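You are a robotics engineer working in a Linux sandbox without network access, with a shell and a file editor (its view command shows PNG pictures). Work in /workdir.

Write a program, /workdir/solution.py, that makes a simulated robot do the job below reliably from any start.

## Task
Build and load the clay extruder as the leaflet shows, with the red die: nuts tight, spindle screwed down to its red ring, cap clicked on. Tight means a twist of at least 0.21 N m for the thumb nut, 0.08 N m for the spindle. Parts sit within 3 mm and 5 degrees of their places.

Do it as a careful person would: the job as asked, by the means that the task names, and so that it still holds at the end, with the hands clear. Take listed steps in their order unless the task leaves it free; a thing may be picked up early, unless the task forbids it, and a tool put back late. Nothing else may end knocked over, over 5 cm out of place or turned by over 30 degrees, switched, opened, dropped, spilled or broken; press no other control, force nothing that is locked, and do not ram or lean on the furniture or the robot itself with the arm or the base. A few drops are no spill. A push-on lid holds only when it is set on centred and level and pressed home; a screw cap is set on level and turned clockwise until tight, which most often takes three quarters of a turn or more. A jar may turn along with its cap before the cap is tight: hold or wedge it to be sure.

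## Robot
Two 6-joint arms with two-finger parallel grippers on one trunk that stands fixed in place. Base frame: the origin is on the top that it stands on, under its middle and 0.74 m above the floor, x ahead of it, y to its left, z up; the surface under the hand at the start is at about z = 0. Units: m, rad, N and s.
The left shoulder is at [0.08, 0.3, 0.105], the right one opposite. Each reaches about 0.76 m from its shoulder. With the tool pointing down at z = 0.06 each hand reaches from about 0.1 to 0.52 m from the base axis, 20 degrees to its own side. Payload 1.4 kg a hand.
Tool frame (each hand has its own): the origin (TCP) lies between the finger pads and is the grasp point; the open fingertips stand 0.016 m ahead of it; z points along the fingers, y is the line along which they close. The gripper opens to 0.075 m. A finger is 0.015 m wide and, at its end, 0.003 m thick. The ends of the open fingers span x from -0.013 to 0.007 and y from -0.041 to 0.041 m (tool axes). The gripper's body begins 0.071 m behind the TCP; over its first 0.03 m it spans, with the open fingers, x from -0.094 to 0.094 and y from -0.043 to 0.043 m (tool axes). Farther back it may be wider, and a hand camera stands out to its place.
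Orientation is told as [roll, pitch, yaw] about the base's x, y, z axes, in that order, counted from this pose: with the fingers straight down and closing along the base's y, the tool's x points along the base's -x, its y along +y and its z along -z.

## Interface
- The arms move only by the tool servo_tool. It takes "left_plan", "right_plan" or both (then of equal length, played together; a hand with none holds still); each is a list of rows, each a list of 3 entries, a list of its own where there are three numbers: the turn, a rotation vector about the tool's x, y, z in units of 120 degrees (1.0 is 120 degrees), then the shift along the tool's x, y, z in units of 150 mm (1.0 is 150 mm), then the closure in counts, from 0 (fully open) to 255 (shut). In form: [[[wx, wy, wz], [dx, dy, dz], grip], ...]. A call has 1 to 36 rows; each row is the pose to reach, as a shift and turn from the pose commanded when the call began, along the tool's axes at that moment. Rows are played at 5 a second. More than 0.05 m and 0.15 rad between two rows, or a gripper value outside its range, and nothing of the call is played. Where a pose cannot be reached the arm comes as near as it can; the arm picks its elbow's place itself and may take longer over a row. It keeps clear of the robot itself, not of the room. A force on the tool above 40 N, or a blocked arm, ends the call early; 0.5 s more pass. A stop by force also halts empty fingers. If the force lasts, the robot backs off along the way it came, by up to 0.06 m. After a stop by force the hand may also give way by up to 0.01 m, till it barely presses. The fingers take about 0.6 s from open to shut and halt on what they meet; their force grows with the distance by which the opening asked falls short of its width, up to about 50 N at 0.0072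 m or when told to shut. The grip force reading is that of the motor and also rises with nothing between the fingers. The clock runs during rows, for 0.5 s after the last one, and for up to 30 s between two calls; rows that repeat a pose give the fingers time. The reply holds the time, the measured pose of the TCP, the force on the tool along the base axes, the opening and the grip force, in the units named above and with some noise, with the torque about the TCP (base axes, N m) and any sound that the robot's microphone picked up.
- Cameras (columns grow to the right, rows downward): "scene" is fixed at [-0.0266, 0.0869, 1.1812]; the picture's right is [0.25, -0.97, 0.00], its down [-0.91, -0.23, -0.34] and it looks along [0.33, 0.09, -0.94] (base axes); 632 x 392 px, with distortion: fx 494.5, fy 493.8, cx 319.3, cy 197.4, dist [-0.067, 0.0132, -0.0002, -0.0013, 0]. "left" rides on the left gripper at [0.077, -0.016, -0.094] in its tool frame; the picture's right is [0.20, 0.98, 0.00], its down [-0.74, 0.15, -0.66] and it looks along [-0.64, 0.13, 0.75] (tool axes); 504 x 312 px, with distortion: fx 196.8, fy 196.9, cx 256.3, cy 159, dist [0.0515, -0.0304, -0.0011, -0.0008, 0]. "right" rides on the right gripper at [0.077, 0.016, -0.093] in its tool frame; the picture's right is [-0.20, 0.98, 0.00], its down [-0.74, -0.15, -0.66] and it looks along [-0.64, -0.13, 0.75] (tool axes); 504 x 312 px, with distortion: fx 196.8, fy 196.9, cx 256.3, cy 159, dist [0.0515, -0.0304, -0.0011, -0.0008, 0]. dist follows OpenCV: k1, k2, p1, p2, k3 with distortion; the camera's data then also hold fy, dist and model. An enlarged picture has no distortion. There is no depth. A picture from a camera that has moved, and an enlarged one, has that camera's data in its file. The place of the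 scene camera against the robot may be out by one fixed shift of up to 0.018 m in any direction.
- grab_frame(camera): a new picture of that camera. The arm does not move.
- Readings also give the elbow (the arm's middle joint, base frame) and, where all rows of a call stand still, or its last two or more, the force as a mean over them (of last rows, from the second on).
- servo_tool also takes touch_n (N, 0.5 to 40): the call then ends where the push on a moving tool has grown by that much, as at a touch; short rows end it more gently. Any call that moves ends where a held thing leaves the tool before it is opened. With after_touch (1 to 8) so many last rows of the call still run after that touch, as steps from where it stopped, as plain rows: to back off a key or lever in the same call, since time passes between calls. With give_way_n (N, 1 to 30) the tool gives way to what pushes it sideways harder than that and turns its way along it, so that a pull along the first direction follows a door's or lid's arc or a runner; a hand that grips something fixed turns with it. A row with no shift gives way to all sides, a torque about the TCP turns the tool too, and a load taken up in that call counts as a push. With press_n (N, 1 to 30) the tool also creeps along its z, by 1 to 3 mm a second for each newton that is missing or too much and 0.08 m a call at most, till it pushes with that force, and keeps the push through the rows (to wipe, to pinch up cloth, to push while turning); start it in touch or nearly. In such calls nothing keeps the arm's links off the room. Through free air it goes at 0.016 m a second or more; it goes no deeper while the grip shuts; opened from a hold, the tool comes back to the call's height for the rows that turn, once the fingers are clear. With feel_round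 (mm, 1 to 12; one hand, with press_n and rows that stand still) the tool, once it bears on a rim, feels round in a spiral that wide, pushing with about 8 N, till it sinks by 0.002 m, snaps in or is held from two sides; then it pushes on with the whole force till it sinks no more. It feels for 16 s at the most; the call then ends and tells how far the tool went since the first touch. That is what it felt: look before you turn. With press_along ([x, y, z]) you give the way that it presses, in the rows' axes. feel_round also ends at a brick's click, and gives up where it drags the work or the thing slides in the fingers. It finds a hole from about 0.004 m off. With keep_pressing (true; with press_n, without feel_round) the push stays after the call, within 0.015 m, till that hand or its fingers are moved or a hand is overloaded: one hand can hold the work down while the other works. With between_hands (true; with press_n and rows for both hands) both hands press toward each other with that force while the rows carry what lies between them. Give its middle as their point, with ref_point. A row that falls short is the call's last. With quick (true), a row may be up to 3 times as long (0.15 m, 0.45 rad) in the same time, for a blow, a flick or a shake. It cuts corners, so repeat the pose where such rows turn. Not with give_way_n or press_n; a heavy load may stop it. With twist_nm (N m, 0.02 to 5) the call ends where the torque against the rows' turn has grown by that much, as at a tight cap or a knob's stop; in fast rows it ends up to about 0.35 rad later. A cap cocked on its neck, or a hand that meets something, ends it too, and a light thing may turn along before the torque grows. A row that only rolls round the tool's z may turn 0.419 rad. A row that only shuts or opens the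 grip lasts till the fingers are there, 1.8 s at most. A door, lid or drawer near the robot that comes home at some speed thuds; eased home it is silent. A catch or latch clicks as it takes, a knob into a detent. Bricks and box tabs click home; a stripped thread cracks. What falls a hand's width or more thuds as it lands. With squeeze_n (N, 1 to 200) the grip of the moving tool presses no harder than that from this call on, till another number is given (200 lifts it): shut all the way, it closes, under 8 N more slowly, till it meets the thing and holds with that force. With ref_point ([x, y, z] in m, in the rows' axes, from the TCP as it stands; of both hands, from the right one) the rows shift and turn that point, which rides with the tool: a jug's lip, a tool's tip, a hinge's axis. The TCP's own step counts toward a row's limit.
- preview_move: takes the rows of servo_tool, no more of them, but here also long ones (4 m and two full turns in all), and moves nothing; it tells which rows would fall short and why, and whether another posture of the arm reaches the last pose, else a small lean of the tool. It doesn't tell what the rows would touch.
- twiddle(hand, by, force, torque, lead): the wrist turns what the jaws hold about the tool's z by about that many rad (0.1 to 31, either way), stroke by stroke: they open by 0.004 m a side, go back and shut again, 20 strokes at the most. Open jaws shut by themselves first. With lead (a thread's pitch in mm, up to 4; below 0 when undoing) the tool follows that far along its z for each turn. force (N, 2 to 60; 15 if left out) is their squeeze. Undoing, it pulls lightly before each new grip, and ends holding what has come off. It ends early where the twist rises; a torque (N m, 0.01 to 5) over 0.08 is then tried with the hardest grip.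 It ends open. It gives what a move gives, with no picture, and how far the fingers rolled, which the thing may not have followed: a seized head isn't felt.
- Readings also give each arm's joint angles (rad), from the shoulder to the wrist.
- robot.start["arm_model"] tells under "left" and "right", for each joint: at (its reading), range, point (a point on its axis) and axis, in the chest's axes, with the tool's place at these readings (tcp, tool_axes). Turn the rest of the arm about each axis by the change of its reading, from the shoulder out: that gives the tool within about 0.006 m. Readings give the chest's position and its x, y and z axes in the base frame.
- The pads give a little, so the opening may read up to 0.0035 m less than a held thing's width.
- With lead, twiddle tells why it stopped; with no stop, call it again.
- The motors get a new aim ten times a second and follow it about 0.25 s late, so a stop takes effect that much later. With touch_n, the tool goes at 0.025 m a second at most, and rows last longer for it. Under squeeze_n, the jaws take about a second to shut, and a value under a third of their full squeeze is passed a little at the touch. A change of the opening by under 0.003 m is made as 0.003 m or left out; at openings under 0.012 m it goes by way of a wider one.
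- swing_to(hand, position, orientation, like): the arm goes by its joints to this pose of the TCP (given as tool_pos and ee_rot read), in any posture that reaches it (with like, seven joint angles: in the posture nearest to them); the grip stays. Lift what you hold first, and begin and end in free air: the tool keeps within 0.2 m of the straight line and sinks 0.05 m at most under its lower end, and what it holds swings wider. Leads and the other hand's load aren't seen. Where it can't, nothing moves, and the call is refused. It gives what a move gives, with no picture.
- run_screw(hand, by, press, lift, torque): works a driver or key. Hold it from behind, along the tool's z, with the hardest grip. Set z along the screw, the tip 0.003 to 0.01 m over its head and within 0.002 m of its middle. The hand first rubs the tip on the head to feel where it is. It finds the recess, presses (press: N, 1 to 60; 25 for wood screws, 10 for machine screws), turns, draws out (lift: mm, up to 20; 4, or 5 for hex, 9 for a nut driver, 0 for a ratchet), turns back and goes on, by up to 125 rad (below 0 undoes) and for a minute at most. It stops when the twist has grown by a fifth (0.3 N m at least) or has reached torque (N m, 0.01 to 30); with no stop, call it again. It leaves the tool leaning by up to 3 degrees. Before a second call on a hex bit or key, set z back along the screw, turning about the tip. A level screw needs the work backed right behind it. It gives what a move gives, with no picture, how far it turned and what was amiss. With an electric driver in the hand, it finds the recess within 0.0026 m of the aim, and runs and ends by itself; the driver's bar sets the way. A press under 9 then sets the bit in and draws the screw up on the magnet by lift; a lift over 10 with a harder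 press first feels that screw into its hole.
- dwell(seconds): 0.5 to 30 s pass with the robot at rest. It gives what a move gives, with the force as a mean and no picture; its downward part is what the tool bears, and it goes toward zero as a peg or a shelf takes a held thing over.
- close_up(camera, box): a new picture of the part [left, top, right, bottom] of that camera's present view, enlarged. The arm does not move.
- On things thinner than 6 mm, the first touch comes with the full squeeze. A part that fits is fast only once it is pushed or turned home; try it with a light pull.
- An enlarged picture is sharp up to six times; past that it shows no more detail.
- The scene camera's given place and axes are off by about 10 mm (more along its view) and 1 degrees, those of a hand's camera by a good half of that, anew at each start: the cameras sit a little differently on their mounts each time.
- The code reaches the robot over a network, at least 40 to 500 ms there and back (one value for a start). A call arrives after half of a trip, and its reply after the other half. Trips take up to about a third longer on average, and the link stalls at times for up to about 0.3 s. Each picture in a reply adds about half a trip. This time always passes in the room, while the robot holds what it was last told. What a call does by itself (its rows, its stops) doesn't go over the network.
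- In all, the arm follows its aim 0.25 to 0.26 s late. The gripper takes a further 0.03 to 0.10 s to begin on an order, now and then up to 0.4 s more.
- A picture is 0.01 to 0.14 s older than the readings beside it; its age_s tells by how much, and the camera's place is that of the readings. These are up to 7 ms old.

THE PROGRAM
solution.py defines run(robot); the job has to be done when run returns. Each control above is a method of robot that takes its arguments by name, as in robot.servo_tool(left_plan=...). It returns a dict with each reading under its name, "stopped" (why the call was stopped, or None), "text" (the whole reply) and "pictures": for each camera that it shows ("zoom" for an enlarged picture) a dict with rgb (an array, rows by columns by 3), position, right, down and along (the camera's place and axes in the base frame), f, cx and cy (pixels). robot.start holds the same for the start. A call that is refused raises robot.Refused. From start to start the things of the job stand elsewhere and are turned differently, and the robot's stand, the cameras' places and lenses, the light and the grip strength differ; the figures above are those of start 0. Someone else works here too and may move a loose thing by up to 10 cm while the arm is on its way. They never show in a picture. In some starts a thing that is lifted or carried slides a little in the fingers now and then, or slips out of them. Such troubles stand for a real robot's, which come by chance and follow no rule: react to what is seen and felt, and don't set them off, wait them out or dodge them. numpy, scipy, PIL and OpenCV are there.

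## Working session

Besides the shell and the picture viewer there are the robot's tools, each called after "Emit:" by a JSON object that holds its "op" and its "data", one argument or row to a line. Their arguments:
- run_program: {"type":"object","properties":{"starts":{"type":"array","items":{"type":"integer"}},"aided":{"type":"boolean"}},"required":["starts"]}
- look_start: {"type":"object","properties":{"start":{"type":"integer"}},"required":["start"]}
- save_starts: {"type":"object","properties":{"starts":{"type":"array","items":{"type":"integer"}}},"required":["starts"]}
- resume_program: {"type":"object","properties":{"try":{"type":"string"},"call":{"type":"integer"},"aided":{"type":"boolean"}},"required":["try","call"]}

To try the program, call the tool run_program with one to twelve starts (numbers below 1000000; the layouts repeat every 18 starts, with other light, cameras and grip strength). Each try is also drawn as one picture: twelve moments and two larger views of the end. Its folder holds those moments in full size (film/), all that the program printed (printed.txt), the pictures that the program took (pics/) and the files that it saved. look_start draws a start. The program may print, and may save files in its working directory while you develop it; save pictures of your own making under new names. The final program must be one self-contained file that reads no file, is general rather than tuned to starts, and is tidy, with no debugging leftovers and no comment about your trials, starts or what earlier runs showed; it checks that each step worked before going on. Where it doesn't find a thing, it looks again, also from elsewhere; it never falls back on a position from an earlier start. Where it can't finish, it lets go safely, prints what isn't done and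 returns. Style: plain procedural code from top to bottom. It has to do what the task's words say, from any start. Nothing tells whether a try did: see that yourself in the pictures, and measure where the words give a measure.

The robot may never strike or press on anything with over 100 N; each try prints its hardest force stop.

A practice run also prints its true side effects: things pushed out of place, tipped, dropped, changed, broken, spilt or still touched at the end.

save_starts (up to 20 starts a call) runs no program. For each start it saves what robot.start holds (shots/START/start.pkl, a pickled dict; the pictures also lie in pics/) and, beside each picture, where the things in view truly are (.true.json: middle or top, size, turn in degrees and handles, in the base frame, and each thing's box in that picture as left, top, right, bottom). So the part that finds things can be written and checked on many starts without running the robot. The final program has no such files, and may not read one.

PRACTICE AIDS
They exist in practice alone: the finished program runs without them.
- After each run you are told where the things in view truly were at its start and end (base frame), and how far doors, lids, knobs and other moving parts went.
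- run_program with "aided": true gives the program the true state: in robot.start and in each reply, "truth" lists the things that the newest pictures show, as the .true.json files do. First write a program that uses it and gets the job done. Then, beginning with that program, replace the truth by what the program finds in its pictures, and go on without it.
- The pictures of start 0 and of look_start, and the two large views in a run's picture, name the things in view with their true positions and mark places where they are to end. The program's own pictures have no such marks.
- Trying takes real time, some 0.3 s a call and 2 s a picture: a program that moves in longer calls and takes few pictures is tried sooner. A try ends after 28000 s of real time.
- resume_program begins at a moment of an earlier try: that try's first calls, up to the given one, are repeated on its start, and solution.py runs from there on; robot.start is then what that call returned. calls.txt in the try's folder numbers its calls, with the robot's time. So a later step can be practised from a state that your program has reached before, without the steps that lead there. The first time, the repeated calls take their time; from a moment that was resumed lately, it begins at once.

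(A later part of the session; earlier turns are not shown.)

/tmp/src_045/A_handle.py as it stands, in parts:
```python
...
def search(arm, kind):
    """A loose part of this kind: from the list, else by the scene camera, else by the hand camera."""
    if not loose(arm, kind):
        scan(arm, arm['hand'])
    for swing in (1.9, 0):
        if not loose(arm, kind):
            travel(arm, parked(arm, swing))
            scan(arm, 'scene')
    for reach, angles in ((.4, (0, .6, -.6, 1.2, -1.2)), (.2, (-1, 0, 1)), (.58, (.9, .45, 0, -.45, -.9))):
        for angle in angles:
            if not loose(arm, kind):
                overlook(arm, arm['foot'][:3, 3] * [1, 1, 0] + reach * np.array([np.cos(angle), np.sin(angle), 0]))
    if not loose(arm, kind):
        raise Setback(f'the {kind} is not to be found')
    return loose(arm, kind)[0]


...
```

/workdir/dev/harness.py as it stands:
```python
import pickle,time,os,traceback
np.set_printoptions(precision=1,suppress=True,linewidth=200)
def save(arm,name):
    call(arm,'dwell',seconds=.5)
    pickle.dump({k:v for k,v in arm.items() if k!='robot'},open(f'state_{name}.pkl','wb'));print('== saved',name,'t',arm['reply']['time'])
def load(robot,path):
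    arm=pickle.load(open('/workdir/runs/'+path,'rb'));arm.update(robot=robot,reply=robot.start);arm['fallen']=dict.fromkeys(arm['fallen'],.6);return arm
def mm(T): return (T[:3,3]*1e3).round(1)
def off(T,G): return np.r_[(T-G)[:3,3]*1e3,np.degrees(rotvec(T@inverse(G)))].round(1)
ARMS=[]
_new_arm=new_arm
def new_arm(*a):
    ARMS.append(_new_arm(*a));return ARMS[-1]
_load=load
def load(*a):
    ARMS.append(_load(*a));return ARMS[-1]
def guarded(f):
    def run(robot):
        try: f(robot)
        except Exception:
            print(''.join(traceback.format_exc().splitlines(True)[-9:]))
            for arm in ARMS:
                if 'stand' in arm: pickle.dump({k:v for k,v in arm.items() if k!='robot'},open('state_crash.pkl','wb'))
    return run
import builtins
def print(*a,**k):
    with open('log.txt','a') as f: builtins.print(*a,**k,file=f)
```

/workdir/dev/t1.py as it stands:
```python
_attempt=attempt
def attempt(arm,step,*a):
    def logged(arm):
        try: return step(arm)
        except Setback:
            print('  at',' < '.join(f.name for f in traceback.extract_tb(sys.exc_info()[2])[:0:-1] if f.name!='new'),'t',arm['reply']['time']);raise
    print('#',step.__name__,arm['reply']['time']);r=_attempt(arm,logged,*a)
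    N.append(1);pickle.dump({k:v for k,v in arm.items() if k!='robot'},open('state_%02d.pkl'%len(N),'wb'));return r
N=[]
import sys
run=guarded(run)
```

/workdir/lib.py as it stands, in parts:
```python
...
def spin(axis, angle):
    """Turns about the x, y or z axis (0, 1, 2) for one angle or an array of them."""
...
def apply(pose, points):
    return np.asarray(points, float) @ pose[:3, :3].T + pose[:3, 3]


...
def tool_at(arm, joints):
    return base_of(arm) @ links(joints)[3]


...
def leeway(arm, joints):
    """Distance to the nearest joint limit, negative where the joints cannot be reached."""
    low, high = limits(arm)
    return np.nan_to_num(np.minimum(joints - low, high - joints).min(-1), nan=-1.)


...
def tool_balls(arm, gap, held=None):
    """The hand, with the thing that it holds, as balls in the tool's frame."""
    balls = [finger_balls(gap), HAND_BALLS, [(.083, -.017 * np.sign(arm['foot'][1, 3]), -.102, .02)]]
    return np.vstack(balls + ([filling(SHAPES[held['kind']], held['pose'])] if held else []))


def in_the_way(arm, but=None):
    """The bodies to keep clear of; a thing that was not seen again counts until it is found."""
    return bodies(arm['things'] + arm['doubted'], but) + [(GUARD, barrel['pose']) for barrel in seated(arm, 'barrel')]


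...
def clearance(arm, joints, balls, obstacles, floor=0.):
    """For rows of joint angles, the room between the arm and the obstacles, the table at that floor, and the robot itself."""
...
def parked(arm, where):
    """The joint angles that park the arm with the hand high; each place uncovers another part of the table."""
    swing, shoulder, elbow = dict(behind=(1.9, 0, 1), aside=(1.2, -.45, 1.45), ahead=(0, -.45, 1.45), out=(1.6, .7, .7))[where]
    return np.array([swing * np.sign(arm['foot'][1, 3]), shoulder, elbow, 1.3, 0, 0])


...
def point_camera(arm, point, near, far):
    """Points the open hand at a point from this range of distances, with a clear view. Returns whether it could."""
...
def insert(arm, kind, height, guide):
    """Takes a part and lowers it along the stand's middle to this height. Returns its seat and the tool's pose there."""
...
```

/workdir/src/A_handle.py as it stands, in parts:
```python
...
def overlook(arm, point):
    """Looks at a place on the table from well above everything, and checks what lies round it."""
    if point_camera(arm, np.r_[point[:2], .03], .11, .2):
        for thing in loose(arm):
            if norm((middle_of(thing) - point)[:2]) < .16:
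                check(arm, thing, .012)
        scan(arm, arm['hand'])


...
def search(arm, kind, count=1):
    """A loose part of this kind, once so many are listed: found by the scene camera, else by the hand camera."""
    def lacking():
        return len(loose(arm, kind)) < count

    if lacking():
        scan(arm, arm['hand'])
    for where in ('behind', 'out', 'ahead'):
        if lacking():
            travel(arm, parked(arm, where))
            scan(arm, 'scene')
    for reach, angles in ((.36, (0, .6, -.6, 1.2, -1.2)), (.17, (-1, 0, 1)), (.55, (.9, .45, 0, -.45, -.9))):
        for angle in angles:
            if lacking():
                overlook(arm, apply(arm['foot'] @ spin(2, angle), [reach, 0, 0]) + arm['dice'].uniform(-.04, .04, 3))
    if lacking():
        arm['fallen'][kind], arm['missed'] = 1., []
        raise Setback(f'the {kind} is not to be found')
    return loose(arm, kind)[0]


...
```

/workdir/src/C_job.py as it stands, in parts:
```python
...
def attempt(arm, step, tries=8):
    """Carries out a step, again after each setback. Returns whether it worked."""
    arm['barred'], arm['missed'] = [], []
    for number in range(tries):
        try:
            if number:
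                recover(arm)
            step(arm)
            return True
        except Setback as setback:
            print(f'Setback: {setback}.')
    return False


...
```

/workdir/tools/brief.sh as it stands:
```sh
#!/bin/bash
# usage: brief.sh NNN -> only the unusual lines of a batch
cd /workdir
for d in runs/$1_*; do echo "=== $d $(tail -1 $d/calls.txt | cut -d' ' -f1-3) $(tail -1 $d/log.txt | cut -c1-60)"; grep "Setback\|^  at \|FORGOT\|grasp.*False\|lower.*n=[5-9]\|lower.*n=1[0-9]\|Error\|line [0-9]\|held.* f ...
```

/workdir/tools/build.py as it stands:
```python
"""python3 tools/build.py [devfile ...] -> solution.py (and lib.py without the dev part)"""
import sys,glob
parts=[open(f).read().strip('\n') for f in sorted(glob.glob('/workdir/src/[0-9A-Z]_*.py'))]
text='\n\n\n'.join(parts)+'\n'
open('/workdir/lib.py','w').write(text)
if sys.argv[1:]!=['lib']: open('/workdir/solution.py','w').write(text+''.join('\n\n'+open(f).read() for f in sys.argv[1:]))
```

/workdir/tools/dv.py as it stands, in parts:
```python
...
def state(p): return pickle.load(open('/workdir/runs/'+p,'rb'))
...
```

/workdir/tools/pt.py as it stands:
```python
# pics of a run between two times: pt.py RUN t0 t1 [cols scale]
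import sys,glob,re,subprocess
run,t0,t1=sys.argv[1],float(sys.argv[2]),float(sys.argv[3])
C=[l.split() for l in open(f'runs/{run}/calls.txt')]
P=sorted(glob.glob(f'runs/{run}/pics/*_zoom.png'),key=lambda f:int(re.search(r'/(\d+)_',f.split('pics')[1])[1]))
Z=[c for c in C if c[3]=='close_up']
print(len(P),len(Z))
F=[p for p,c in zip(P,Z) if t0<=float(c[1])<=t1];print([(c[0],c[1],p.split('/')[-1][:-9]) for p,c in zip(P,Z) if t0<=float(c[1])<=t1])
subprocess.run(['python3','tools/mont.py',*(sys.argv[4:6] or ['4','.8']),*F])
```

```bash
cd /workdir && cat > /tmp/pc.py <<'E'
import sys;sys.path.insert(0,'/workdir/tools')
from dv import *
import lib
lib.travel=lambda arm,q:arm.update(q=q)
lib.set_gap=lambda *a:None
for run in ('081_start96','081_start100','081_start101'):
    arm=state(run+'/state_12.pkl')
    print(run,[t['kind'] for t in arm['things']], mm if 0 else '')
    for reach in (.13,.17,.21,.25):
        for near,far in ((.11,.2),(.04,.11)):
            out=[]
            for ang in (-1,-.5,0,.5,1):
                ok=0
                for k in range(4):
                    p=apply(arm['foot']@spin(2,ang),[reach,0,0]);p[2]=.03
                    ok+=bool(point_camera(arm,p+arm['dice'].uniform(-.02,.02,3)*[1,1,0],near,far))
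                out.append(ok)
            print(reach,near,out,end=' | ')
        print()
    for w in ('behind','aside','ahead','out'):
        q=parked(arm,w);print(w,tool_at(arm,q)[:3,3],leeway(arm,q),clearance(arm,q,tool_balls(arm,.075),in_the_way(arm)))
E
python3 /tmp/pc.py
```

```text
081_start96 ['stand', 'leaflet', 'cap', 'handle', 'block', 'yellow die', 'green die', 'die', 'barrel', 'slug', 'slug', 'piston', 'crosshead', 'nut', 'nut', 'spindle'] 
0.13 0.11 [3, 2, 2, 2, 1] | 0.13 0.04 [4, 4, 4, 4, 4] | 
0.17 0.11 [4, 4, 4, 4, 4] | 0.17 0.04 [4, 4, 4, 4, 4] | 
0.21 0.11 [4, 4, 4, 4, 4] | 0.21 0.04 [4, 4, 4, 4, 4] | 
0.25 0.11 [4, 4, 4, 4, 4] | 0.25 0.04 [4, 4, 4, 4, 4] | 
behind [-0.06  0.63  0.35] 0.18408218006920696 [0.34]
aside [0.14 0.51 0.33] 0.18408218006920696 [0.22]
ahead [0.28 0.3  0.34] 0.18408218006920696 [0.1]
out [0.04 0.78 0.17] 0.12741926264058334 [0.15]
081_start100 ['stand', 'leaflet', 'green die', 'yellow die', 'cap', 'handle', 'block', 'bag', 'die', 'barrel', 'slug', 'slug', 'piston', 'crosshead', 'nut', 'nut', 'spindle'] 
0.13 0.11 [4, 2, 3, 4, 3] | 0.13 0.04 [4, 4, 4, 4, 4] | 
0.17 0.11 [4, 4, 4, 4, 4] | 0.17 0.04 [4, 4, 4, 4, 4] | 
0.21 0.11 [4, 4, 4, 4, 4] | 0.21 0.04 [4, 4, 4, 4, 4] | 
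0.25 0.11 [4, 4, 4, 4, 4] | 0.25 0.04 [4, 4, 4, 4, 4] | 
behind [-0.06 -0.63  0.36] 0.21662014255596462 [0.34]
aside [ 0.14 -0.51  0.34] 0.21662014255596462 [0.22]
ahead [ 0.28 -0.3   0.34] 0.21662014255596462 [0.11]
out [ 0.04 -0.78  0.17] 0.12229647615676897 [0.16]
081_start101 ['stand', 'leaflet', 'green die', 'yellow die', 'cap', 'handle', 'block', 'bag', 'die', 'barrel', 'slug', 'slug', 'piston', 'crosshead', 'nut', 'nut', 'spindle'] 
0.13 0.11 [3, 2, 2, 2, 3] | 0.13 0.04 [4, 4, 4, 4, 4] | 
0.17 0.11 [4, 4, 4, 4, 4] | 0.17 0.04 [4, 4, 4, 4, 4] | 
0.21 0.11 [4, 4, 4, 4, 4] | 0.21 0.04 [4, 4, 4, 4, 4] | 
0.25 0.11 [4, 4, 4, 4, 4] | 0.25 0.04 [4, 4, 4, 4, 4] | 
behind [-0.05  0.63  0.36] 0.21746356850048354 [0.34]
aside [0.14 0.51 0.33] 0.21746356850048354 [0.23]
ahead [0.29 0.3  0.34] 0.21746356850048354 [0.09]
out [0.05 0.78 0.17] 0.12862399211873654 [0.15]
```

```bash
cd /workdir && python3 - <<'E'
import sys;sys.path.insert(0,'tools');from sub import sub
sub('src/A_handle.py',"(.17, (-1, 0, 1))","(.2, (-1, 0, 1))")
sub('src/A_handle.py',"    if point_camera(arm, np.r_[point[:2], .03], .11, .2):","    if any(point_camera(arm, np.r_[point[:2], .03], *distances) for distances in ((.11, .2), (.05, .11))):")
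E
python3 tools/pt.py 082_start119 2215 2368 6 .4 | cut -c1-900
```

```text
313 313
[('981', '2235.2', '1051'), ('990', '2256.3', '1060'), ('993', '2263.7', '1063'), ('994', '2264.2', '1064'), ('995', '2264.7', '1065'), ('998', '2271.2', '1068'), ('1010', '2290.6', '1080'), ('1011', '2291.0', '1081'), ('1014', '2303.9', '1084'), ('1015', '2304.5', '1085'), ('1018', '2315.7', '1088'), ('1019', '2316.3', '1089'), ('1020', '2316.7', '1090'), ('1023', '2322.0', '1093'), ('1030', '2333.0', '1100'), ('1032', '2340.6', '1103'), ('1034', '2342.5', '1105'), ('1035', '2342.9', '1106'), ('1048', '2362.6', '1119')]
```

View /tmp/m.png

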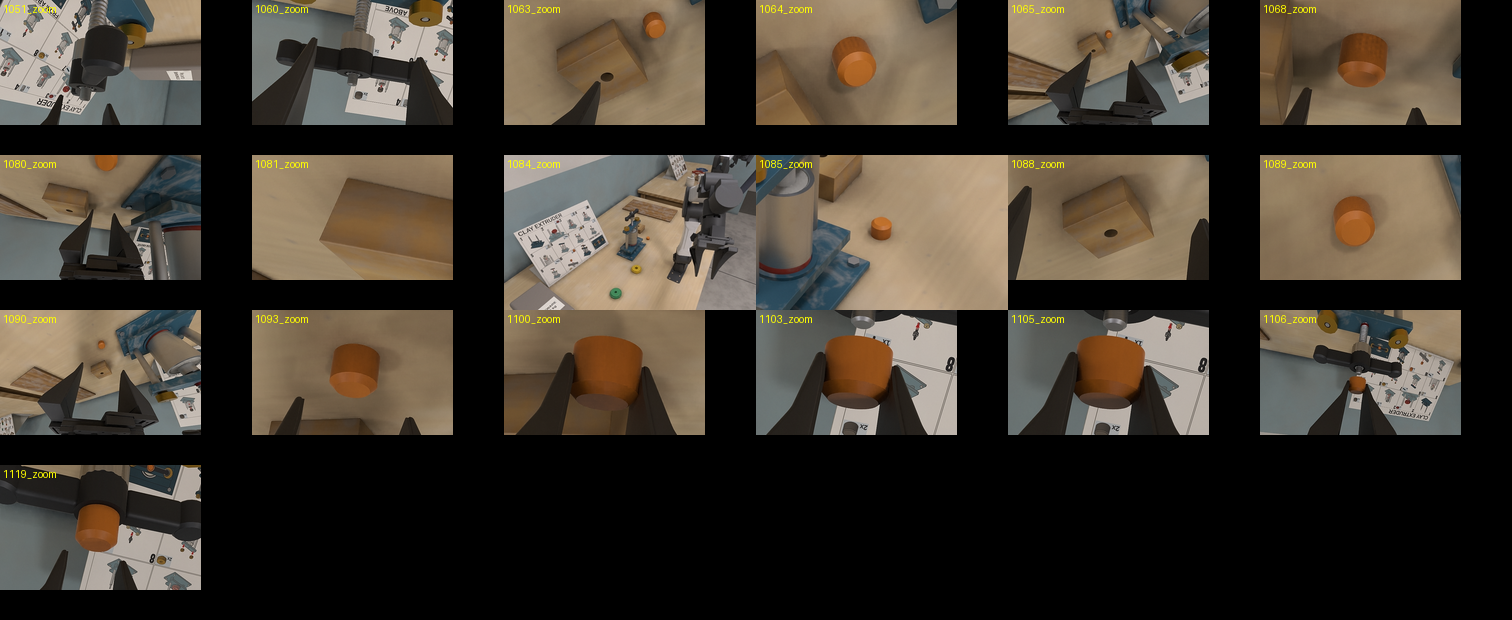

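```bash
cd /workdir && python3 - <<'E'
import sys;sys.path.insert(0,'tools');from sub import sub
sub('src/C_job.py','''        except Setback as setback:
            print(f'Setback: {setback}.')
    return False''','''        except (Setback, ValueError) as setback:  # the second is a fit or a plan without a solution
            print(f'Setback: {setback}.')
    return False''')
sub('dev/t1.py',"        except Setback:\n","        except (Setback,ValueError):\n")
E
python3 tools/build.py dev/harness.py dev/log.py dev/t1.py && python3 -c "import solution"
```

```text
(no output)
```

Emit:
{"op": "run_program", "data": {
  "starts": [114,115,122,123,124,125,126,127,128,129,130,131]
}}

```text
start 114: the program ran to its end; ended at 2548 s after 952 calls; force stops 1, the hardest at 40 N; side effects: none; picture: runs/083_start114/film.png
truly, at the start (base frame, m): strap die middle [0.099, 0.466, 0.008], turned 156.0 degrees; extruder barrel middle [0.491, 0.329, 0.043], turned 177.0 degrees; clay slug middle [0.394, 0.632, 0.015], turned -59.0 degrees; clay slug middle [0.488, 0.572, 0.015], turned 80.0 degrees; piston middle [0.433, 0.501, 0.018], turned -159.0 degrees; crosshead middle [0.104, 0.117, 0.007], turned 132.0 degrees; wing handle middle [0.217, 0.324, 0.009], turned 25.0 degrees; thumb nut middle [0.468, 0.189, 0.008], turned -18.0 degrees; thumb nut middle [0.282, 0.038, 0.008], turned -96.0 degrees; spindle middle [0.502, 0.058, 0.013], turned -73.0 degrees; lock cap middle [0.173, 0.217, 0.009], turned 27.0 degrees; coil die middle [0.265, 0.61, 0.008], turned -70.0 degrees; long ware board middle [0.48, -0.2, 0.006], turned -88.0 degrees; star die middle [0.255, 0.43, 0.008], turned -70.0 degrees; bagged clay middle [0.45, 0.85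, 0.043], turned -94.0 degrees; spindle block middle [0.425, 0.1, 0.017], turned -90.0 degrees
truly, at the end (base frame, m): extruder barrel middle [0.359, 0.3, 0.105], turned 177.0 degrees; clay slug middle [0.358, 0.3, 0.113], turned -102.0 degrees; clay slug middle [0.361, 0.301, 0.083], turned 44.0 degrees; piston middle [0.358, 0.3, 0.146], turned 171.0 degrees; crosshead middle [0.359, 0.3, 0.174], turned 90.0 degrees; wing handle middle [0.36, 0.3, 0.248], turned 91.0 degrees; thumb nut middle [0.36, 0.356, 0.189], turned -5.0 degrees; thumb nut middle [0.36, 0.244, 0.189], turned -62.0 degrees; spindle middle [0.359, 0.3, 0.215], turned -139.0 degrees; lock cap middle [0.359, 0.3, 0.266], turned 118.0 degrees; star die middle [0.255, 0.43, 0.008], turned -70.0 degrees; coil die middle [0.265, 0.61, 0.008], turned -70.0 degrees

start 115: the program ran to its end; ended at 2113 s after 833 calls; force stops 0; side effects: none; picture: runs/083_start115/film.png
truly, at the start (base frame, m): strap die middle [0.232, 0.298, 0.008], turned -24.0 degrees; extruder barrel middle [0.149, 0.429, 0.043], turned 46.0 degrees; clay slug middle [0.473, 0.282, 0.015], turned -59.0 degrees; clay slug middle [0.362, 0.603, 0.015], turned -4.0 degrees; piston middle [0.463, 0.561, 0.018], turned 74.0 degrees; crosshead middle [0.158, 0.078, 0.007], turned -6.0 degrees; wing handle middle [0.207, 0.179, 0.009], turned -36.0 degrees; thumb nut middle [0.464, 0.361, 0.008], turned 102.0 degrees; thumb nut middle [0.311, 0.169, 0.008], turned 78.0 degrees; spindle middle [0.524, 0.174, 0.013], turned 5.0 degrees; lock cap middle [0.274, 0.073, 0.009], turned 115.0 degrees; long ware board middle [0.48, -0.2, 0.006], turned -88.0 degrees; star die middle [0.255, 0.43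, 0.008], turned -70.0 degrees; spindle block middle [0.425, 0.1, 0.017], turned -90.0 degrees; coil die middle [0.265, 0.61, 0.008], turned -70.0 degrees; leaflet middle [0.636, 0.525, 0.133], turned -89.0 degrees
truly, at the end (base frame, m): strap die middle [0.361, 0.3, 0.06], turned 91.0 degrees; extruder barrel middle [0.36, 0.3, 0.105], turned -44.0 degrees; clay slug middle [0.361, 0.298, 0.113], turned -86.0 degrees; clay slug middle [0.36, 0.3, 0.083], turned -49.0 degrees; piston middle [0.36, 0.3, 0.146], turned 44.0 degrees; crosshead middle [0.36, 0.299, 0.174], turned 90.0 degrees; wing handle middle [0.361, 0.299, 0.248], turned 90.0 degrees; thumb nut middle [0.36, 0.244, 0.189], turned 166.0 degrees; thumb nut middle [0.36, 0.356, 0.189], turned 153.0 degrees; spindle middle [0.36, 0.299, 0.215], turned -93.0 degrees; lock cap middle [0.36, 0.299, 0.266], turned 161.0 degrees; star die middle [0.255, 0.43, 0.008], turned -70.0 degrees; coil die middle [0.265, 0.61, 0.008], turned -70.0 degrees

start 122: the program ran to its end; ended at 2215 s after 969 calls; force stops 0; side effects: none; picture: runs/083_start122/film.png
truly, at the start (base frame, m): strap die middle [0.107, 0.486, 0.008], turned 138.0 degrees; extruder barrel middle [0.448, 0.677, 0.043], turned 93.0 degrees; clay slug middle [0.442, 0.433, 0.015], turned 99.0 degrees; clay slug middle [0.167, 0.4, 0.015], turned 68.0 degrees; piston middle [0.38, 0.533, 0.018], turned -66.0 degrees; crosshead middle [0.52, 0.183, 0.007], turned 68.0 degrees; wing handle middle [0.199, 0.187, 0.009], turned -178.0 degrees; thumb nut middle [0.389, -0.023, 0.008], turned -86.0 degrees; thumb nut middle [0.348, 0.145, 0.008], turned 101.0 degrees; spindle middle [0.308, 0.067, 0.012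], turned -148.0 degrees; lock cap middle [0.202, 0.089, 0.009], turned -104.0 degrees; coil die middle [0.265, 0.61, 0.008], turned -70.0 degrees; long ware board middle [0.48, -0.2, 0.006], turned -88.0 degrees; star die middle [0.255, 0.43, 0.008], turned -70.0 degrees; bagged clay middle [0.45, 0.85, 0.043], turned -94.0 degrees; spindle block middle [0.425, 0.1, 0.017], turned -90.0 degrees
truly, at the end (base frame, m): strap die middle [0.36, 0.3, 0.06], turned 90.0 degrees; extruder barrel middle [0.36, 0.3, 0.105], turned 48.0 degrees; clay slug middle [0.361, 0.3, 0.113], turned 128.0 degrees; clay slug middle [0.36, 0.301, 0.083], turned -8.0 degrees; piston middle [0.359, 0.3, 0.146], turned -97.0 degrees; crosshead middle [0.36, 0.3, 0.174], turned -91.0 degrees; wing handle middle [0.361, 0.301, 0.248], turned 90.0 degrees; thumb nut middle [0.36, 0.356, 0.189], turned -8.0 degrees; thumb nut middle [0.36, 0.244, 0.189], turned 141.0 degrees; spindle middle [0.36, 0.3, 0.215], turned -108.0 degrees; lock cap middle [0.36, 0.3, 0.266], turned -30.0 degrees; star die middle [0.255, 0.43, 0.008], turned -70.0 degrees; coil die middle [0.265, 0.61, 0.008], turned -70.0 degrees

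start 123: the program ran to its end; ended at 2104 s after 892 calls; force stops 0; side effects: none; picture: runs/083_start123/film.png
truly, at the start (base frame, m): strap die middle [0.363, -0.001, 0.008], turned -88.0 degrees; extruder barrel middle [0.376, 0.085, 0.043], turned 176.0 degrees; clay slug middle [0.148, -0.104, 0.015], turned 0.0 degrees; clay slug middle [0.13, 0.008, 0.015], turned 66.0 degrees; piston middle [0.48, -0.135, 0.018], turned -110.0 degrees; crosshead middle [0.52, -0.318, 0.007], turned 167.0 degrees; wing handle middle [0.216, -0.223, 0.009], turned 107.0 degrees; thumb nut middle [0.268, 0.005, 0.008], turned -78.0 degrees; thumb nut middle [0.513, -0.231, 0.008], turned -116.0 degrees; spindle middle [0.28, -0.458, 0.013], turned 111.0 degrees; lock cap middle [0.205, -0.407, 0.009], turned -134.0 degrees; bagged clay middle [0.45, 0.35, 0.043], turned -94.0 degrees; coil die middle [0.265, 0.11, 0.008], turned -70.0 degrees; spindle block middle [0.425, -0.4, 0.017], turned -90.0 degrees; leaflet middle [0.652, 0.024, 0.133], turned -93.0 degrees; long ware board middle [0.48, -0.7, 0.006], turned -88.0 degrees
truly, at the end (base frame, m): extruder barrel middle [0.36, -0.201, 0.105], turned 132.0 degrees; piston middle [0.359, -0.2, 0.146], turned -80.0 degrees; crosshead middle [0.36, -0.2, 0.174], turned -91.0 degrees; wing handle middle [0.361, -0.2, 0.248], turned -90.0 degrees; thumb nut middle [0.36, -0.256, 0.189], turned -113.0 degrees; thumb nut middle [0.36, -0.144, 0.189], turned -118.0 degrees; spindle middle [0.36, -0.2, 0.215], turned -115.0 degrees; lock cap middle [0.36, -0.2, 0.266], turned -44.0 degrees; spindle block middle [0.425, -0.4, 0.017], turned -90.0 degrees

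start 124: the program ran to its end; ended at 2417 s after 918 calls; force stops 0; side effects: none; picture: runs/083_start124/film.png
truly, at the start (base frame, m): strap die middle [0.353, -0.037, 0.008], turned 9.0 degrees; extruder barrel middle [0.461, -0.154, 0.043], turned 165.0 degrees; clay slug middle [0.332, -0.458, 0.015], turned -102.0 degrees; clay slug middle [0.408, 0.035, 0.015], turned 102.0 degrees; piston middle [0.133, -0.186, 0.018], turned 85.0 degrees; crosshead middle [0.292, -0.571, 0.007], turned 22.0 degrees; wing handle middle [0.209, -0.339, 0.009], turned -149.0 degrees; thumb nut middle [0.597, -0.413, 0.008], turned -58.0 degrees; thumb nut middle [0.495, -0.413, 0.008], turned 63.0 degrees; spindle middle [0.176, -0.473, 0.012], turned -167.0 degrees; lock cap middle [0.476, -0.29, 0.009], turned 135.0 degrees; bagged clay middle [0.45, 0.25, 0.043], turned -94.0 degrees; spindle block middle [0.425, -0.5, 0.017], turned -90.0 degrees; coil die middle [0.265, 0.01, 0.008], turned -70.0 degrees; star die middle [0.255, -0.17, 0.008], turned -70.0 degrees; long ware board middle [0.48, -0.8, 0.006], turned -88.0 degrees
truly, at the end (base frame, m): strap die middle [0.36, -0.3, 0.06], turned -91.0 degrees; extruder barrel middle [0.36, -0.299, 0.105], turned 149.0 degrees; clay slug middle [0.359, -0.3, 0.113], turned 69.0 degrees; piston middle [0.36, -0.299, 0.146], turned 68.0 degrees; crosshead middle [0.36, -0.301, 0.174], turned -90.0 degrees; wing handle middle [0.36, -0.301, 0.248], turned -90.0 degrees; thumb nut middle [0.36, -0.356, 0.189], turned -32.0 degrees; thumb nut middle [0.36, -0.244, 0.189], turned 100.0 degrees; spindle middle [0.36, -0.301, 0.215], turned -114.0 degrees; lock cap middle [0.36, -0.301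, 0.266], turned 59.0 degrees; spindle block middle [0.425, -0.5, 0.017], turned -90.0 degrees

start 125: the program ran to its end; ended at 2292 s after 839 calls; force stops 0; side effects: none; picture: runs/083_start125/film.png
truly, at the start (base frame, m): strap die middle [0.134, 0.418, 0.008], turned -53.0 degrees; extruder barrel middle [0.504, 0.22, 0.043], turned -106.0 degrees; clay slug middle [0.359, 0.462, 0.015], turned -89.0 degrees; clay slug middle [0.434, 0.475, 0.015], turned -86.0 degrees; piston middle [0.445, 0.547, 0.018], turned -118.0 degrees; crosshead middle [0.248, 0.038, 0.007], turned 41.0 degrees; wing handle middle [0.257, 0.213, 0.009], turned 58.0 degrees; thumb nut middle [0.438, 0.01, 0.008], turned -85.0 degrees; thumb nut middle [0.151, 0.226, 0.008], turned -152.0 degrees; spindle middle [0.452, 0.3, 0.014], turned -177.0 degrees; lock cap middle [0.38, 0.001, 0.009], turned 115.0 degrees; coil die middle [0.265, 0.61, 0.008], turned -70.0 degrees; long ware board middle [0.48, -0.2, 0.006], turned -88.0 degrees; star die middle [0.255, 0.43, 0.008], turned -70.0 degrees; bagged clay middle [0.45, 0.85, 0.043], turned -94.0 degrees; spindle block middle [0.425, 0.1, 0.017], turned -90.0 degrees
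truly, at the end (base frame, m): strap die middle [0.359, 0.3, 0.06], turned -89.0 degrees; extruder barrel middle [0.359, 0.3, 0.105], turned -107.0 degrees; clay slug middle [0.36, 0.3, 0.113], turned -120.0 degrees; piston middle [0.359, 0.3, 0.146], turned -148.0 degrees; crosshead middle [0.359, 0.3, 0.174], turned 90.0 degrees; wing handle middle [0.36, 0.3, 0.248], turned -90.0 degrees; thumb nut middle [0.36, 0.356, 0.189], turned -10.0 degrees; thumb nut middle [0.36, 0.244, 0.189], turned -147.0 degrees; spindle middle [0.359, 0.3, 0.215], turned -114.0 degrees; lock cap middle [0.359, 0.3, 0.266], turned 159.0 degrees; star die middle [0.255, 0.43, 0.008], turned -70.0 degrees; coil die middle [0.265, 0.61, 0.008], turned -70.0 degrees

start 126: the program ran to its end; ended at 2103 s after 882 calls; force stops 0; side effects: none; picture: runs/083_start126/film.png
truly, at the start (base frame, m): strap die middle [0.362, 0.547, 0.008], turned 95.0 degrees; extruder barrel middle [0.472, 0.431, 0.043], turned 148.0 degrees; clay slug middle [0.448, 0.272, 0.015], turned 134.0 degrees; clay slug middle [0.529, 0.215, 0.015], turned 136.0 degrees; piston middle [0.346, 0.642, 0.018], turned 155.0 degrees; crosshead middle [0.289, 0.06, 0.007], turned -84.0 degrees; wing handle middle [0.236, 0.282, 0.009], turned -150.0 degrees; thumb nut middle [0.231, -0.028, 0.008], turned 1.0 degrees; thumb nut middle [0.393, -0.049, 0.008], turned 118.0 degrees; spindle middle [0.183, 0.103, 0.012], turned 115.0 degrees; long ware board middle [0.48, -0.2, 0.006], turned -88.0 degrees; spindle block middle [0.425, 0.1, 0.017], turned -90.0 degrees; star die middle [0.255, 0.43, 0.008], turned -70.0 degrees; leaflet middle [0.639, 0.54, 0.133], turned -90.0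 degrees; coil die middle [0.265, 0.61, 0.008], turned -70.0 degrees
truly, at the end (base frame, m): strap die middle [0.359, 0.3, 0.06], turned 91.0 degrees; extruder barrel middle [0.359, 0.3, 0.105], turned 147.0 degrees; clay slug middle [0.361, 0.301, 0.113], turned -146.0 degrees; clay slug middle [0.36, 0.299, 0.083], turned 151.0 degrees; wing handle middle [0.361, 0.3, 0.248], turned -90.0 degrees; thumb nut middle [0.36, 0.356, 0.189], turned 103.0 degrees; spindle middle [0.36, 0.299, 0.215], turned -85.0 degrees; lock cap middle [0.36, 0.299, 0.266], turned -10.0 degrees; star die middle [0.255, 0.43, 0.008], turned -70.0 degrees; coil die middle [0.265, 0.61, 0.008], turned -70.0 degrees

start 127: the program ran to its end; ended at 2265 s after 976 calls; force stops 0; side effects: none; picture: runs/083_start127/film.png
truly, at the start (base frame, m): strap die middle [0.431, 0.033, 0.008], turned 131.0 degrees; extruder barrel middle [0.453, -0.112, 0.043], turned 117.0 degrees; clay slug middle [0.479, -0.2, 0.015], turned -93.0 degrees; clay slug middle [0.453, 0.118, 0.015], turned 112.0 degrees; piston middle [0.33, 0.013, 0.018], turned -92.0 degrees; crosshead middle [0.387, -0.485, 0.007], turned 170.0 degrees; wing handle middle [0.24, -0.205, 0.009], turned -71.0 degrees; thumb nut middle [0.133, -0.207, 0.008], turned 108.0 degrees; thumb nut middle [0.212, -0.513, 0.008], turned -87.0 degrees; spindle middle [0.242, -0.404, 0.012], turned -26.0 degrees; bagged clay middle [0.45, 0.35, 0.043], turned -94.0 degrees; spindle block middle [0.425, -0.4, 0.017], turned -90.0 degrees; coil die middle [0.265, 0.11, 0.008], turned -70.0 degrees; star die middle [0.255, -0.07, 0.008], turned -70.0 degrees; leaflet middle [0.633, 0.012, 0.133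], turned -85.0 degrees; long ware board middle [0.48, -0.7, 0.006], turned -88.0 degrees
truly, at the end (base frame, m): strap die middle [0.36, -0.2, 0.06], turned 90.0 degrees; extruder barrel middle [0.359, -0.2, 0.105], turned 73.0 degrees; clay slug middle [0.359, -0.2, 0.083], turned 83.0 degrees; piston middle [0.359, -0.2, 0.146], turned -122.0 degrees; crosshead middle [0.36, -0.2, 0.174], turned -90.0 degrees; wing handle middle [0.361, -0.2, 0.248], turned 90.0 degrees; thumb nut middle [0.36, -0.256, 0.189], turned 143.0 degrees; thumb nut middle [0.36, -0.144, 0.189], turned 32.0 degrees; spindle middle [0.36, -0.2, 0.215], turned -113.0 degrees; lock cap middle [0.36, -0.2, 0.266], turned -138.0 degrees; spindle block middle [0.425, -0.4, 0.017], turned -90.0 degrees

start 128: the program ran to its end; ended at 1910 s after 812 calls; force stops 0; side effects: none; picture: runs/083_start128/film.png
truly, at the start (base frame, m): strap die middle [0.124, 0.472, 0.008], turned 78.0 degrees; extruder barrel middle [0.462, 0.355, 0.043], turned -130.0 degrees; clay slug middle [0.481, 0.197, 0.015], turned 161.0 degrees; clay slug middle [0.421, 0.54, 0.015], turned 60.0 degrees; piston middle [0.39, 0.443, 0.018], turned 134.0 degrees; crosshead middle [0.2, 0.082, 0.007], turned -30.0 degrees; wing handle middle [0.195, 0.252, 0.009], turned 11.0 degrees; thumb nut middle [0.401, -0.053, 0.008], turned -60.0 degrees; thumb nut middle [0.498, 0.135, 0.008], turned 173.0 degrees; spindle middle [0.47, 0.032, 0.013], turned 49.0 degrees; lock cap middle [0.349, -0.047, 0.009], turned 28.0 degrees; long ware board middle [0.48, -0.2, 0.006], turned -88.0 degrees; spindle block middle [0.425, 0.1, 0.017], turned -90.0 degrees; star die middle [0.255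, 0.43, 0.008], turned -70.0 degrees; leaflet middle [0.655, 0.506, 0.133], turned -91.0 degrees; coil die middle [0.265, 0.61, 0.008], turned -70.0 degrees
truly, at the end (base frame, m): extruder barrel middle [0.359, 0.3, 0.105], turned -100.0 degrees; clay slug middle [0.358, 0.3, 0.113], turned 173.0 degrees; clay slug middle [0.361, 0.302, 0.083], turned 34.0 degrees; piston middle [0.359, 0.3, 0.146], turned 104.0 degrees; crosshead middle [0.36, 0.301, 0.174], turned -90.0 degrees; wing handle middle [0.361, 0.301, 0.248], turned 91.0 degrees; thumb nut middle [0.36, 0.356, 0.189], turned 5.0 degrees; thumb nut middle [0.36, 0.244, 0.189], turned 179.0 degrees; spindle middle [0.36, 0.301, 0.215], turned -142.0 degrees; lock cap middle [0.36, 0.301, 0.266], turned 73.0 degrees; coil die middle [0.265, 0.61, 0.008], turned -70.0 degrees

start 129: the program ran to its end; ended at 2134 s after 878 calls; force stops 0; side effects: none; picture: runs/083_start129/film.png
truly, at the start (base frame, m): strap die middle [0.174, -0.071, 0.008], turned 154.0 degrees; extruder barrel middle [0.366, 0.051, 0.043], turned 20.0 degrees; clay slug middle [0.469, -0.053, 0.015], turned -175.0 degrees; clay slug middle [0.524, -0.369, 0.015], turned -121.0 degrees; piston middle [0.439, -0.165, 0.018], turned -132.0 degrees; crosshead middle [0.288, -0.479, 0.007], turned -99.0 degrees; wing handle middle [0.29, -0.313, 0.009], turned 88.0 degrees; thumb nut middle [0.216, -0.382, 0.008], turned -29.0 degrees; thumb nut middle [0.134, -0.458, 0.008], turned -165.0 degrees; spindle middle [0.302, -0.621, 0.012], turned 11.0 degrees; lock cap middle [0.465, -0.385, 0.009], turned -67.0 degrees; bagged clay middle [0.45, 0.25, 0.043], turned -94.0 degrees; star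 die middle [0.255, -0.17, 0.008], turned -70.0 degrees; spindle block middle [0.425, -0.5, 0.017], turned -90.0 degrees; leaflet middle [0.623, -0.065, 0.133], turned -87.0 degrees; coil die middle [0.265, 0.01, 0.008], turned -70.0 degrees
truly, at the end (base frame, m): extruder barrel middle [0.359, -0.3, 0.105], turned -26.0 degrees; piston middle [0.359, -0.3, 0.146], turned -151.0 degrees; crosshead middle [0.359, -0.299, 0.174], turned 90.0 degrees; wing handle middle [0.36, -0.299, 0.248], turned -90.0 degrees; thumb nut middle [0.36, -0.356, 0.189], turned 33.0 degrees; thumb nut middle [0.36, -0.244, 0.189], turned 9.0 degrees; spindle middle [0.359, -0.299, 0.215], turned -133.0 degrees; lock cap middle [0.359, -0.299, 0.266], turned -112.0 degrees; spindle block middle [0.425, -0.5, 0.017], turned -90.0 degrees

start 130: the program ran to its end; ended at 2205 s after 916 calls; force stops 0; side effects: none; picture: runs/083_start130/film.png
truly, at the start (base frame, m): strap die middle [0.246, -0.291, 0.008], turned 112.0 degrees; extruder barrel middle [0.482, -0.252, 0.043], turned -43.0 degrees; clay slug middle [0.405, -0.128, 0.015], turned -31.0 degrees; clay slug middle [0.162, -0.352, 0.015], turned -101.0 degrees; piston middle [0.502, -0.063, 0.018], turned -19.0 degrees; crosshead middle [0.348, -0.428, 0.007], turned 5.0 degrees; wing handle middle [0.185, -0.464, 0.009], turned -23.0 degrees; thumb nut middle [0.498, -0.44, 0.008], turned 127.0 degrees; thumb nut middle [0.19, -0.662, 0.008], turned 81.0 degrees; spindle middle [0.189, -0.573, 0.012], turned -101.0 degrees; lock cap middle [0.307, -0.642, 0.009], turned 177.0 degrees; bagged clay middle [0.45, 0.25, 0.043], turned -94.0 degrees; spindle block middle [0.425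, -0.5, 0.017], turned -90.0 degrees; coil die middle [0.265, 0.01, 0.008], turned -70.0 degrees; long ware board middle [0.48, -0.8, 0.006], turned -88.0 degrees; leaflet middle [0.657, -0.069, 0.133], turned -90.0 degrees
truly, at the end (base frame, m): extruder barrel middle [0.36, -0.301, 0.105], turned -73.0 degrees; piston middle [0.359, -0.301, 0.146], turned -48.0 degrees; crosshead middle [0.36, -0.301, 0.174], turned -90.0 degrees; wing handle middle [0.36, -0.301, 0.248], turned 90.0 degrees; thumb nut middle [0.36, -0.244, 0.189], turned 154.0 degrees; thumb nut middle [0.36, -0.356, 0.189], turned 167.0 degrees; spindle middle [0.36, -0.301, 0.215], turned -115.0 degrees; lock cap middle [0.36, -0.301, 0.266], turned -138.0 degrees; spindle block middle [0.425, -0.5, 0.017], turned -90.0 degrees

start 131: the program ran to its end; ended at 1993 s after 868 calls; force stops 0; side effects: none; picture: runs/083_start131/film.png
truly, at the start (base frame, m): strap die middle [0.084, -0.083, 0.008], turned 104.0 degrees; extruder barrel middle [0.38, 0.045, 0.043], turned -58.0 degrees; clay slug middle [0.216, -0.383, 0.015], turned 149.0 degrees; clay slug middle [0.449, -0.07, 0.015], turned 12.0 degrees; piston middle [0.382, 0.135, 0.018], turned 58.0 degrees; crosshead middle [0.502, -0.189, 0.007], turned -87.0 degrees; wing handle middle [0.302, -0.311, 0.009], turned 111.0 degrees; thumb nut middle [0.141, -0.152, 0.008], turned 94.0 degrees; thumb nut middle [0.229, -0.234, 0.008], turned -102.0 degrees; spindle middle [0.181, -0.491, 0.012], turned 157.0 degrees; lock cap middle [0.495, -0.407, 0.009], turned 143.0 degrees; bagged clay middle [0.45, 0.35, 0.043], turned -94.0 degrees; spindle block middle [0.425, -0.4, 0.017], turned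 -90.0 degrees; coil die middle [0.265, 0.11, 0.008], turned -70.0 degrees; star die middle [0.255, -0.07, 0.008], turned -70.0 degrees; leaflet middle [0.661, 0.037, 0.133], turned -88.0 degrees
truly, at the end (base frame, m): extruder barrel middle [0.36, -0.2, 0.105], turned -102.0 degrees; piston middle [0.36, -0.2, 0.146], turned 13.0 degrees; crosshead middle [0.359, -0.2, 0.174], turned -90.0 degrees; wing handle middle [0.36, -0.2, 0.248], turned -89.0 degrees; thumb nut middle [0.36, -0.256, 0.189], turned 4.0 degrees; thumb nut middle [0.36, -0.144, 0.189], turned -24.0 degrees; spindle middle [0.359, -0.2, 0.215], turned -74.0 degrees; lock cap middle [0.359, -0.2, 0.266], turned 158.0 degrees; spindle block middle [0.425, -0.4, 0.017], turned -90.0 degrees
```

```bash
cd /workdir && cp -r src old/src_083; tools/brief.sh 083 130 12; grep -B8 -A12 "STOP" runs/083_start114/log.txt | cut -c1-200 | head -60
```

```text
=== runs/083_start114 952 2548.2 s The extruder is built and loaded.
  not seen nut FORGOTTEN
  grasp 1156 nut False lean 30 [295.8  47.3   0. ] at -0 yaw -45  gap 45.6
  not seen handle FORGOTTEN
  at travel < bring < insert < seat_handle t 2362.1
Setback: STOP (stopped in row 36 (left hand): the held thing left the tool
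=== runs/083_start115 833 2113.0 s The extruder is built and loaded.
  held 1405 spindle gap 27.0 fit 0.57/73 [-0.6 -0.3  6.5] lean -76.2 side -0.0 yaw 180 
=== runs/083_start122 969 2214.6 s The extruder is built and loaded.
  not seen slug FORGOTTEN
  grasp 371 slug False lean 12 [438.8 433.6   0. ] at -0 yaw -0  gap 58.2
=== runs/083_start123 892 2104.2 s The extruder is built and loaded.
=== runs/083_start124 918 2417.3 s The extruder is built and loaded.
  not seen slug FORGOTTEN
  grasp 289 slug False lean 12 [395.7  35.8   0. ] at -0 yaw 45  gap 57.6
  lower spindle n=6 sight [-1.1  0.8  0.6] [1.  1.2 8.1] >-2 [0.1 2.5 5.2] >-4 [-0.   2.8  5. ] >8 [ 0.5 -1.1  7. ] >-2 [-0.9  0.6
=== runs/083_start125 839 2291.5 s The extruder is built and loaded.
  held 1552 spindle gap 13.3 fit 0.46/119 [ 0.6 -0.2 20.7] lean -0.9 side 56.7 yaw 91 
=== runs/083_start126 882 2102.7 s The extruder is built and loaded.
=== runs/083_start127 976 2264.5 s The extruder is built and loaded.
=== runs/083_start128 812 1909.5 s The extruder is built and loaded.
=== runs/083_start129 878 2133.7 s The extruder is built and loaded.
  at measure_held < grasp < take < insert < load_slug t 360.5
Setback: the slug is no longer between the fingers.
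=== runs/083_start130 916 2204.6 s The extruder is built and loaded.
  at travel < bring < insert < load_slug t 413.7
Setback: STOP (stopped in row 15 (right hand): the held thing left the tool
=== runs/083_start131 868 1993.1 s The extruder is built and loaded.
  grasp 1927 cap False lean 32 [ 500.3 -406.1    0. ] at -1 yaw -0  gap 37.6
  lower nut n=1 sight [-0.  -0.1 -1.6] [ 0.3  0.6 11. ] >5 [0.3 0.7 6.2] >-2 [ 0.1 -0.1 -1.6 -0.2  0.1 -0.2] [ 0.6 -0.3  2.1]
112 112 111 112 111 112 112 112 111 112 111 112 112 112 112 112 112 112 112 113 1! 1! 2! 68~ [True 0.82 0]   inspect nut [-0.2 -0.8 -0.9 -0.4  0.9 -0. ] 0.97/106 []
# fasten_spindle 1610.6
  not seen block kept
  detour spindle room 6.8 lean 58 [323.8  85.8   5.5]
  held 1648 spindle gap 27.2 fit 0.70/114 [1.5 0.4 6.5] lean -57.4 side 0.5 yaw 172 
  grasp 1619 spindle True lean 58 [532.2  19.2   5.5] at 4 yaw -172  gap 27.2
  laid [257.   86.5  20. ]
  STOP stopped in row 6 (left hand): the force on the tool passed its limit a 1692.0
  held 1706 spindle gap 27.2 fit 0.82/137 [-1.7  0.7  8.1] lean 46.5 side 1.2 yaw 0 
  grasp 1673 spindle True lean 44 [322.1  83.1   5.5] at 3 yaw -0  gap 27.2
  held 1735 spindle gap 27.2 fit 0.85/141 [-1.6  0.7  7.9] lean 46.0 side 1.0 yaw 0 
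  held 1737 spindle gap 27.2 fit 0.89/144 [-1.6  0.7  7.9] lean 46.0 side 1.0 yaw 0 
  guide crosshead [-0.2 -0.9 -0.7] 0.68/52
  lower spindle n=1 sight [ 2.3 -0.5 -1.1] [0.6 0.7 8.1] >-2 [ 1.5  1.8 -1.1  0.5 -0.1 -0.4] [ 0.6 -0.2 -0.4]
109 53! 108 66! 33! 108 44! 109 59! 57! 108 109 55! 108 109 109 109 108 108 108 108 108 108 60! 9! 109 11! 107 107 98! 107 [True 0.44 2]   guide crosshead [-0.6 -0.4 -0.6] 0.83/55
  ring 3.5 []
# seat_handle 2272.7
  not seen cap kept
  not seen handle FORGOTTEN
  not seen cap kept
  detour handle room 11.5 lean 6 [174.2   5.3   0. ]
  held 2308 handle gap 26.0 fit 0.99/126 [-0.4  0.2 10.7] lean 5.1 side -0.4 yaw -15 
  grasp 2289 handle True lean 6 [228.5 330.6   0. ] at -0 yaw 14  gap 26.0
  laid [173.9   6.5  24. ]
  held 2351 handle gap 26.9 fit 0.82/138 [ 0.2  0.4 13.5] lean 53.2 side 0.1 yaw 0 
  grasp 2332 handle True lean 52 [173.7   4.6   0. ] at -4 yaw -0  gap 26.9
  HEARD thud 2360.9
  STOP stopped in row 36 (left hand): the held thing left the tool; the comma 2360.9
  at travel < bring < insert < seat_handle t 2362.1
Setback: the arm was stopped on its way (stopped in row 36 (left hand): the held thing left the tool; the commanded pose is now the measured one).
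  NOT HOLDING handle 0.0003
  fallen 2370 left handle CH 0.58 [449.  11.   9.] tilt 0 
  fallen 2389 left handle listedCH 0.54 [449.  11.   9.] tilt 0 
  fallen 2400 left handle listedCH 0.33 [452.  11.   5.] tilt 0 
  held 2415 handle gap 26.9 fit 0.92/126 [ 1.7  0.3 13. ] lean 52.4 side -0.2 yaw 0 
  grasp 2389 handle True lean 52 [452.3  11.    0. ] at -4 yaw -0  gap 26.9
  held 2427 handle gap 26.9 fit 0.92/123 [ 1.7  0.3 12.9] lean 52.4 side -0.2 yaw 0 
  held 2430 handle gap 26.9 fit 0.81/118 [ 1.4  0.3 13.7] lean 52.3 side -0.2 yaw 0 
  guide crosshead [-0.3 -0.6 -0.4] 0.94/30
  lower handle n=1 sight [-0.8  0.4  0.4] [ 0.5  0.3 31.6] >24 [ 0.1  0.2 21.5] >15 [-0.1 -0.1 17.1] >7 [-0.1  0.   9. ] >-2 [-0.8 -0.4  0.4 -0.2 -0.4 -0.2] [-0.3 -0.3  1.5]
```

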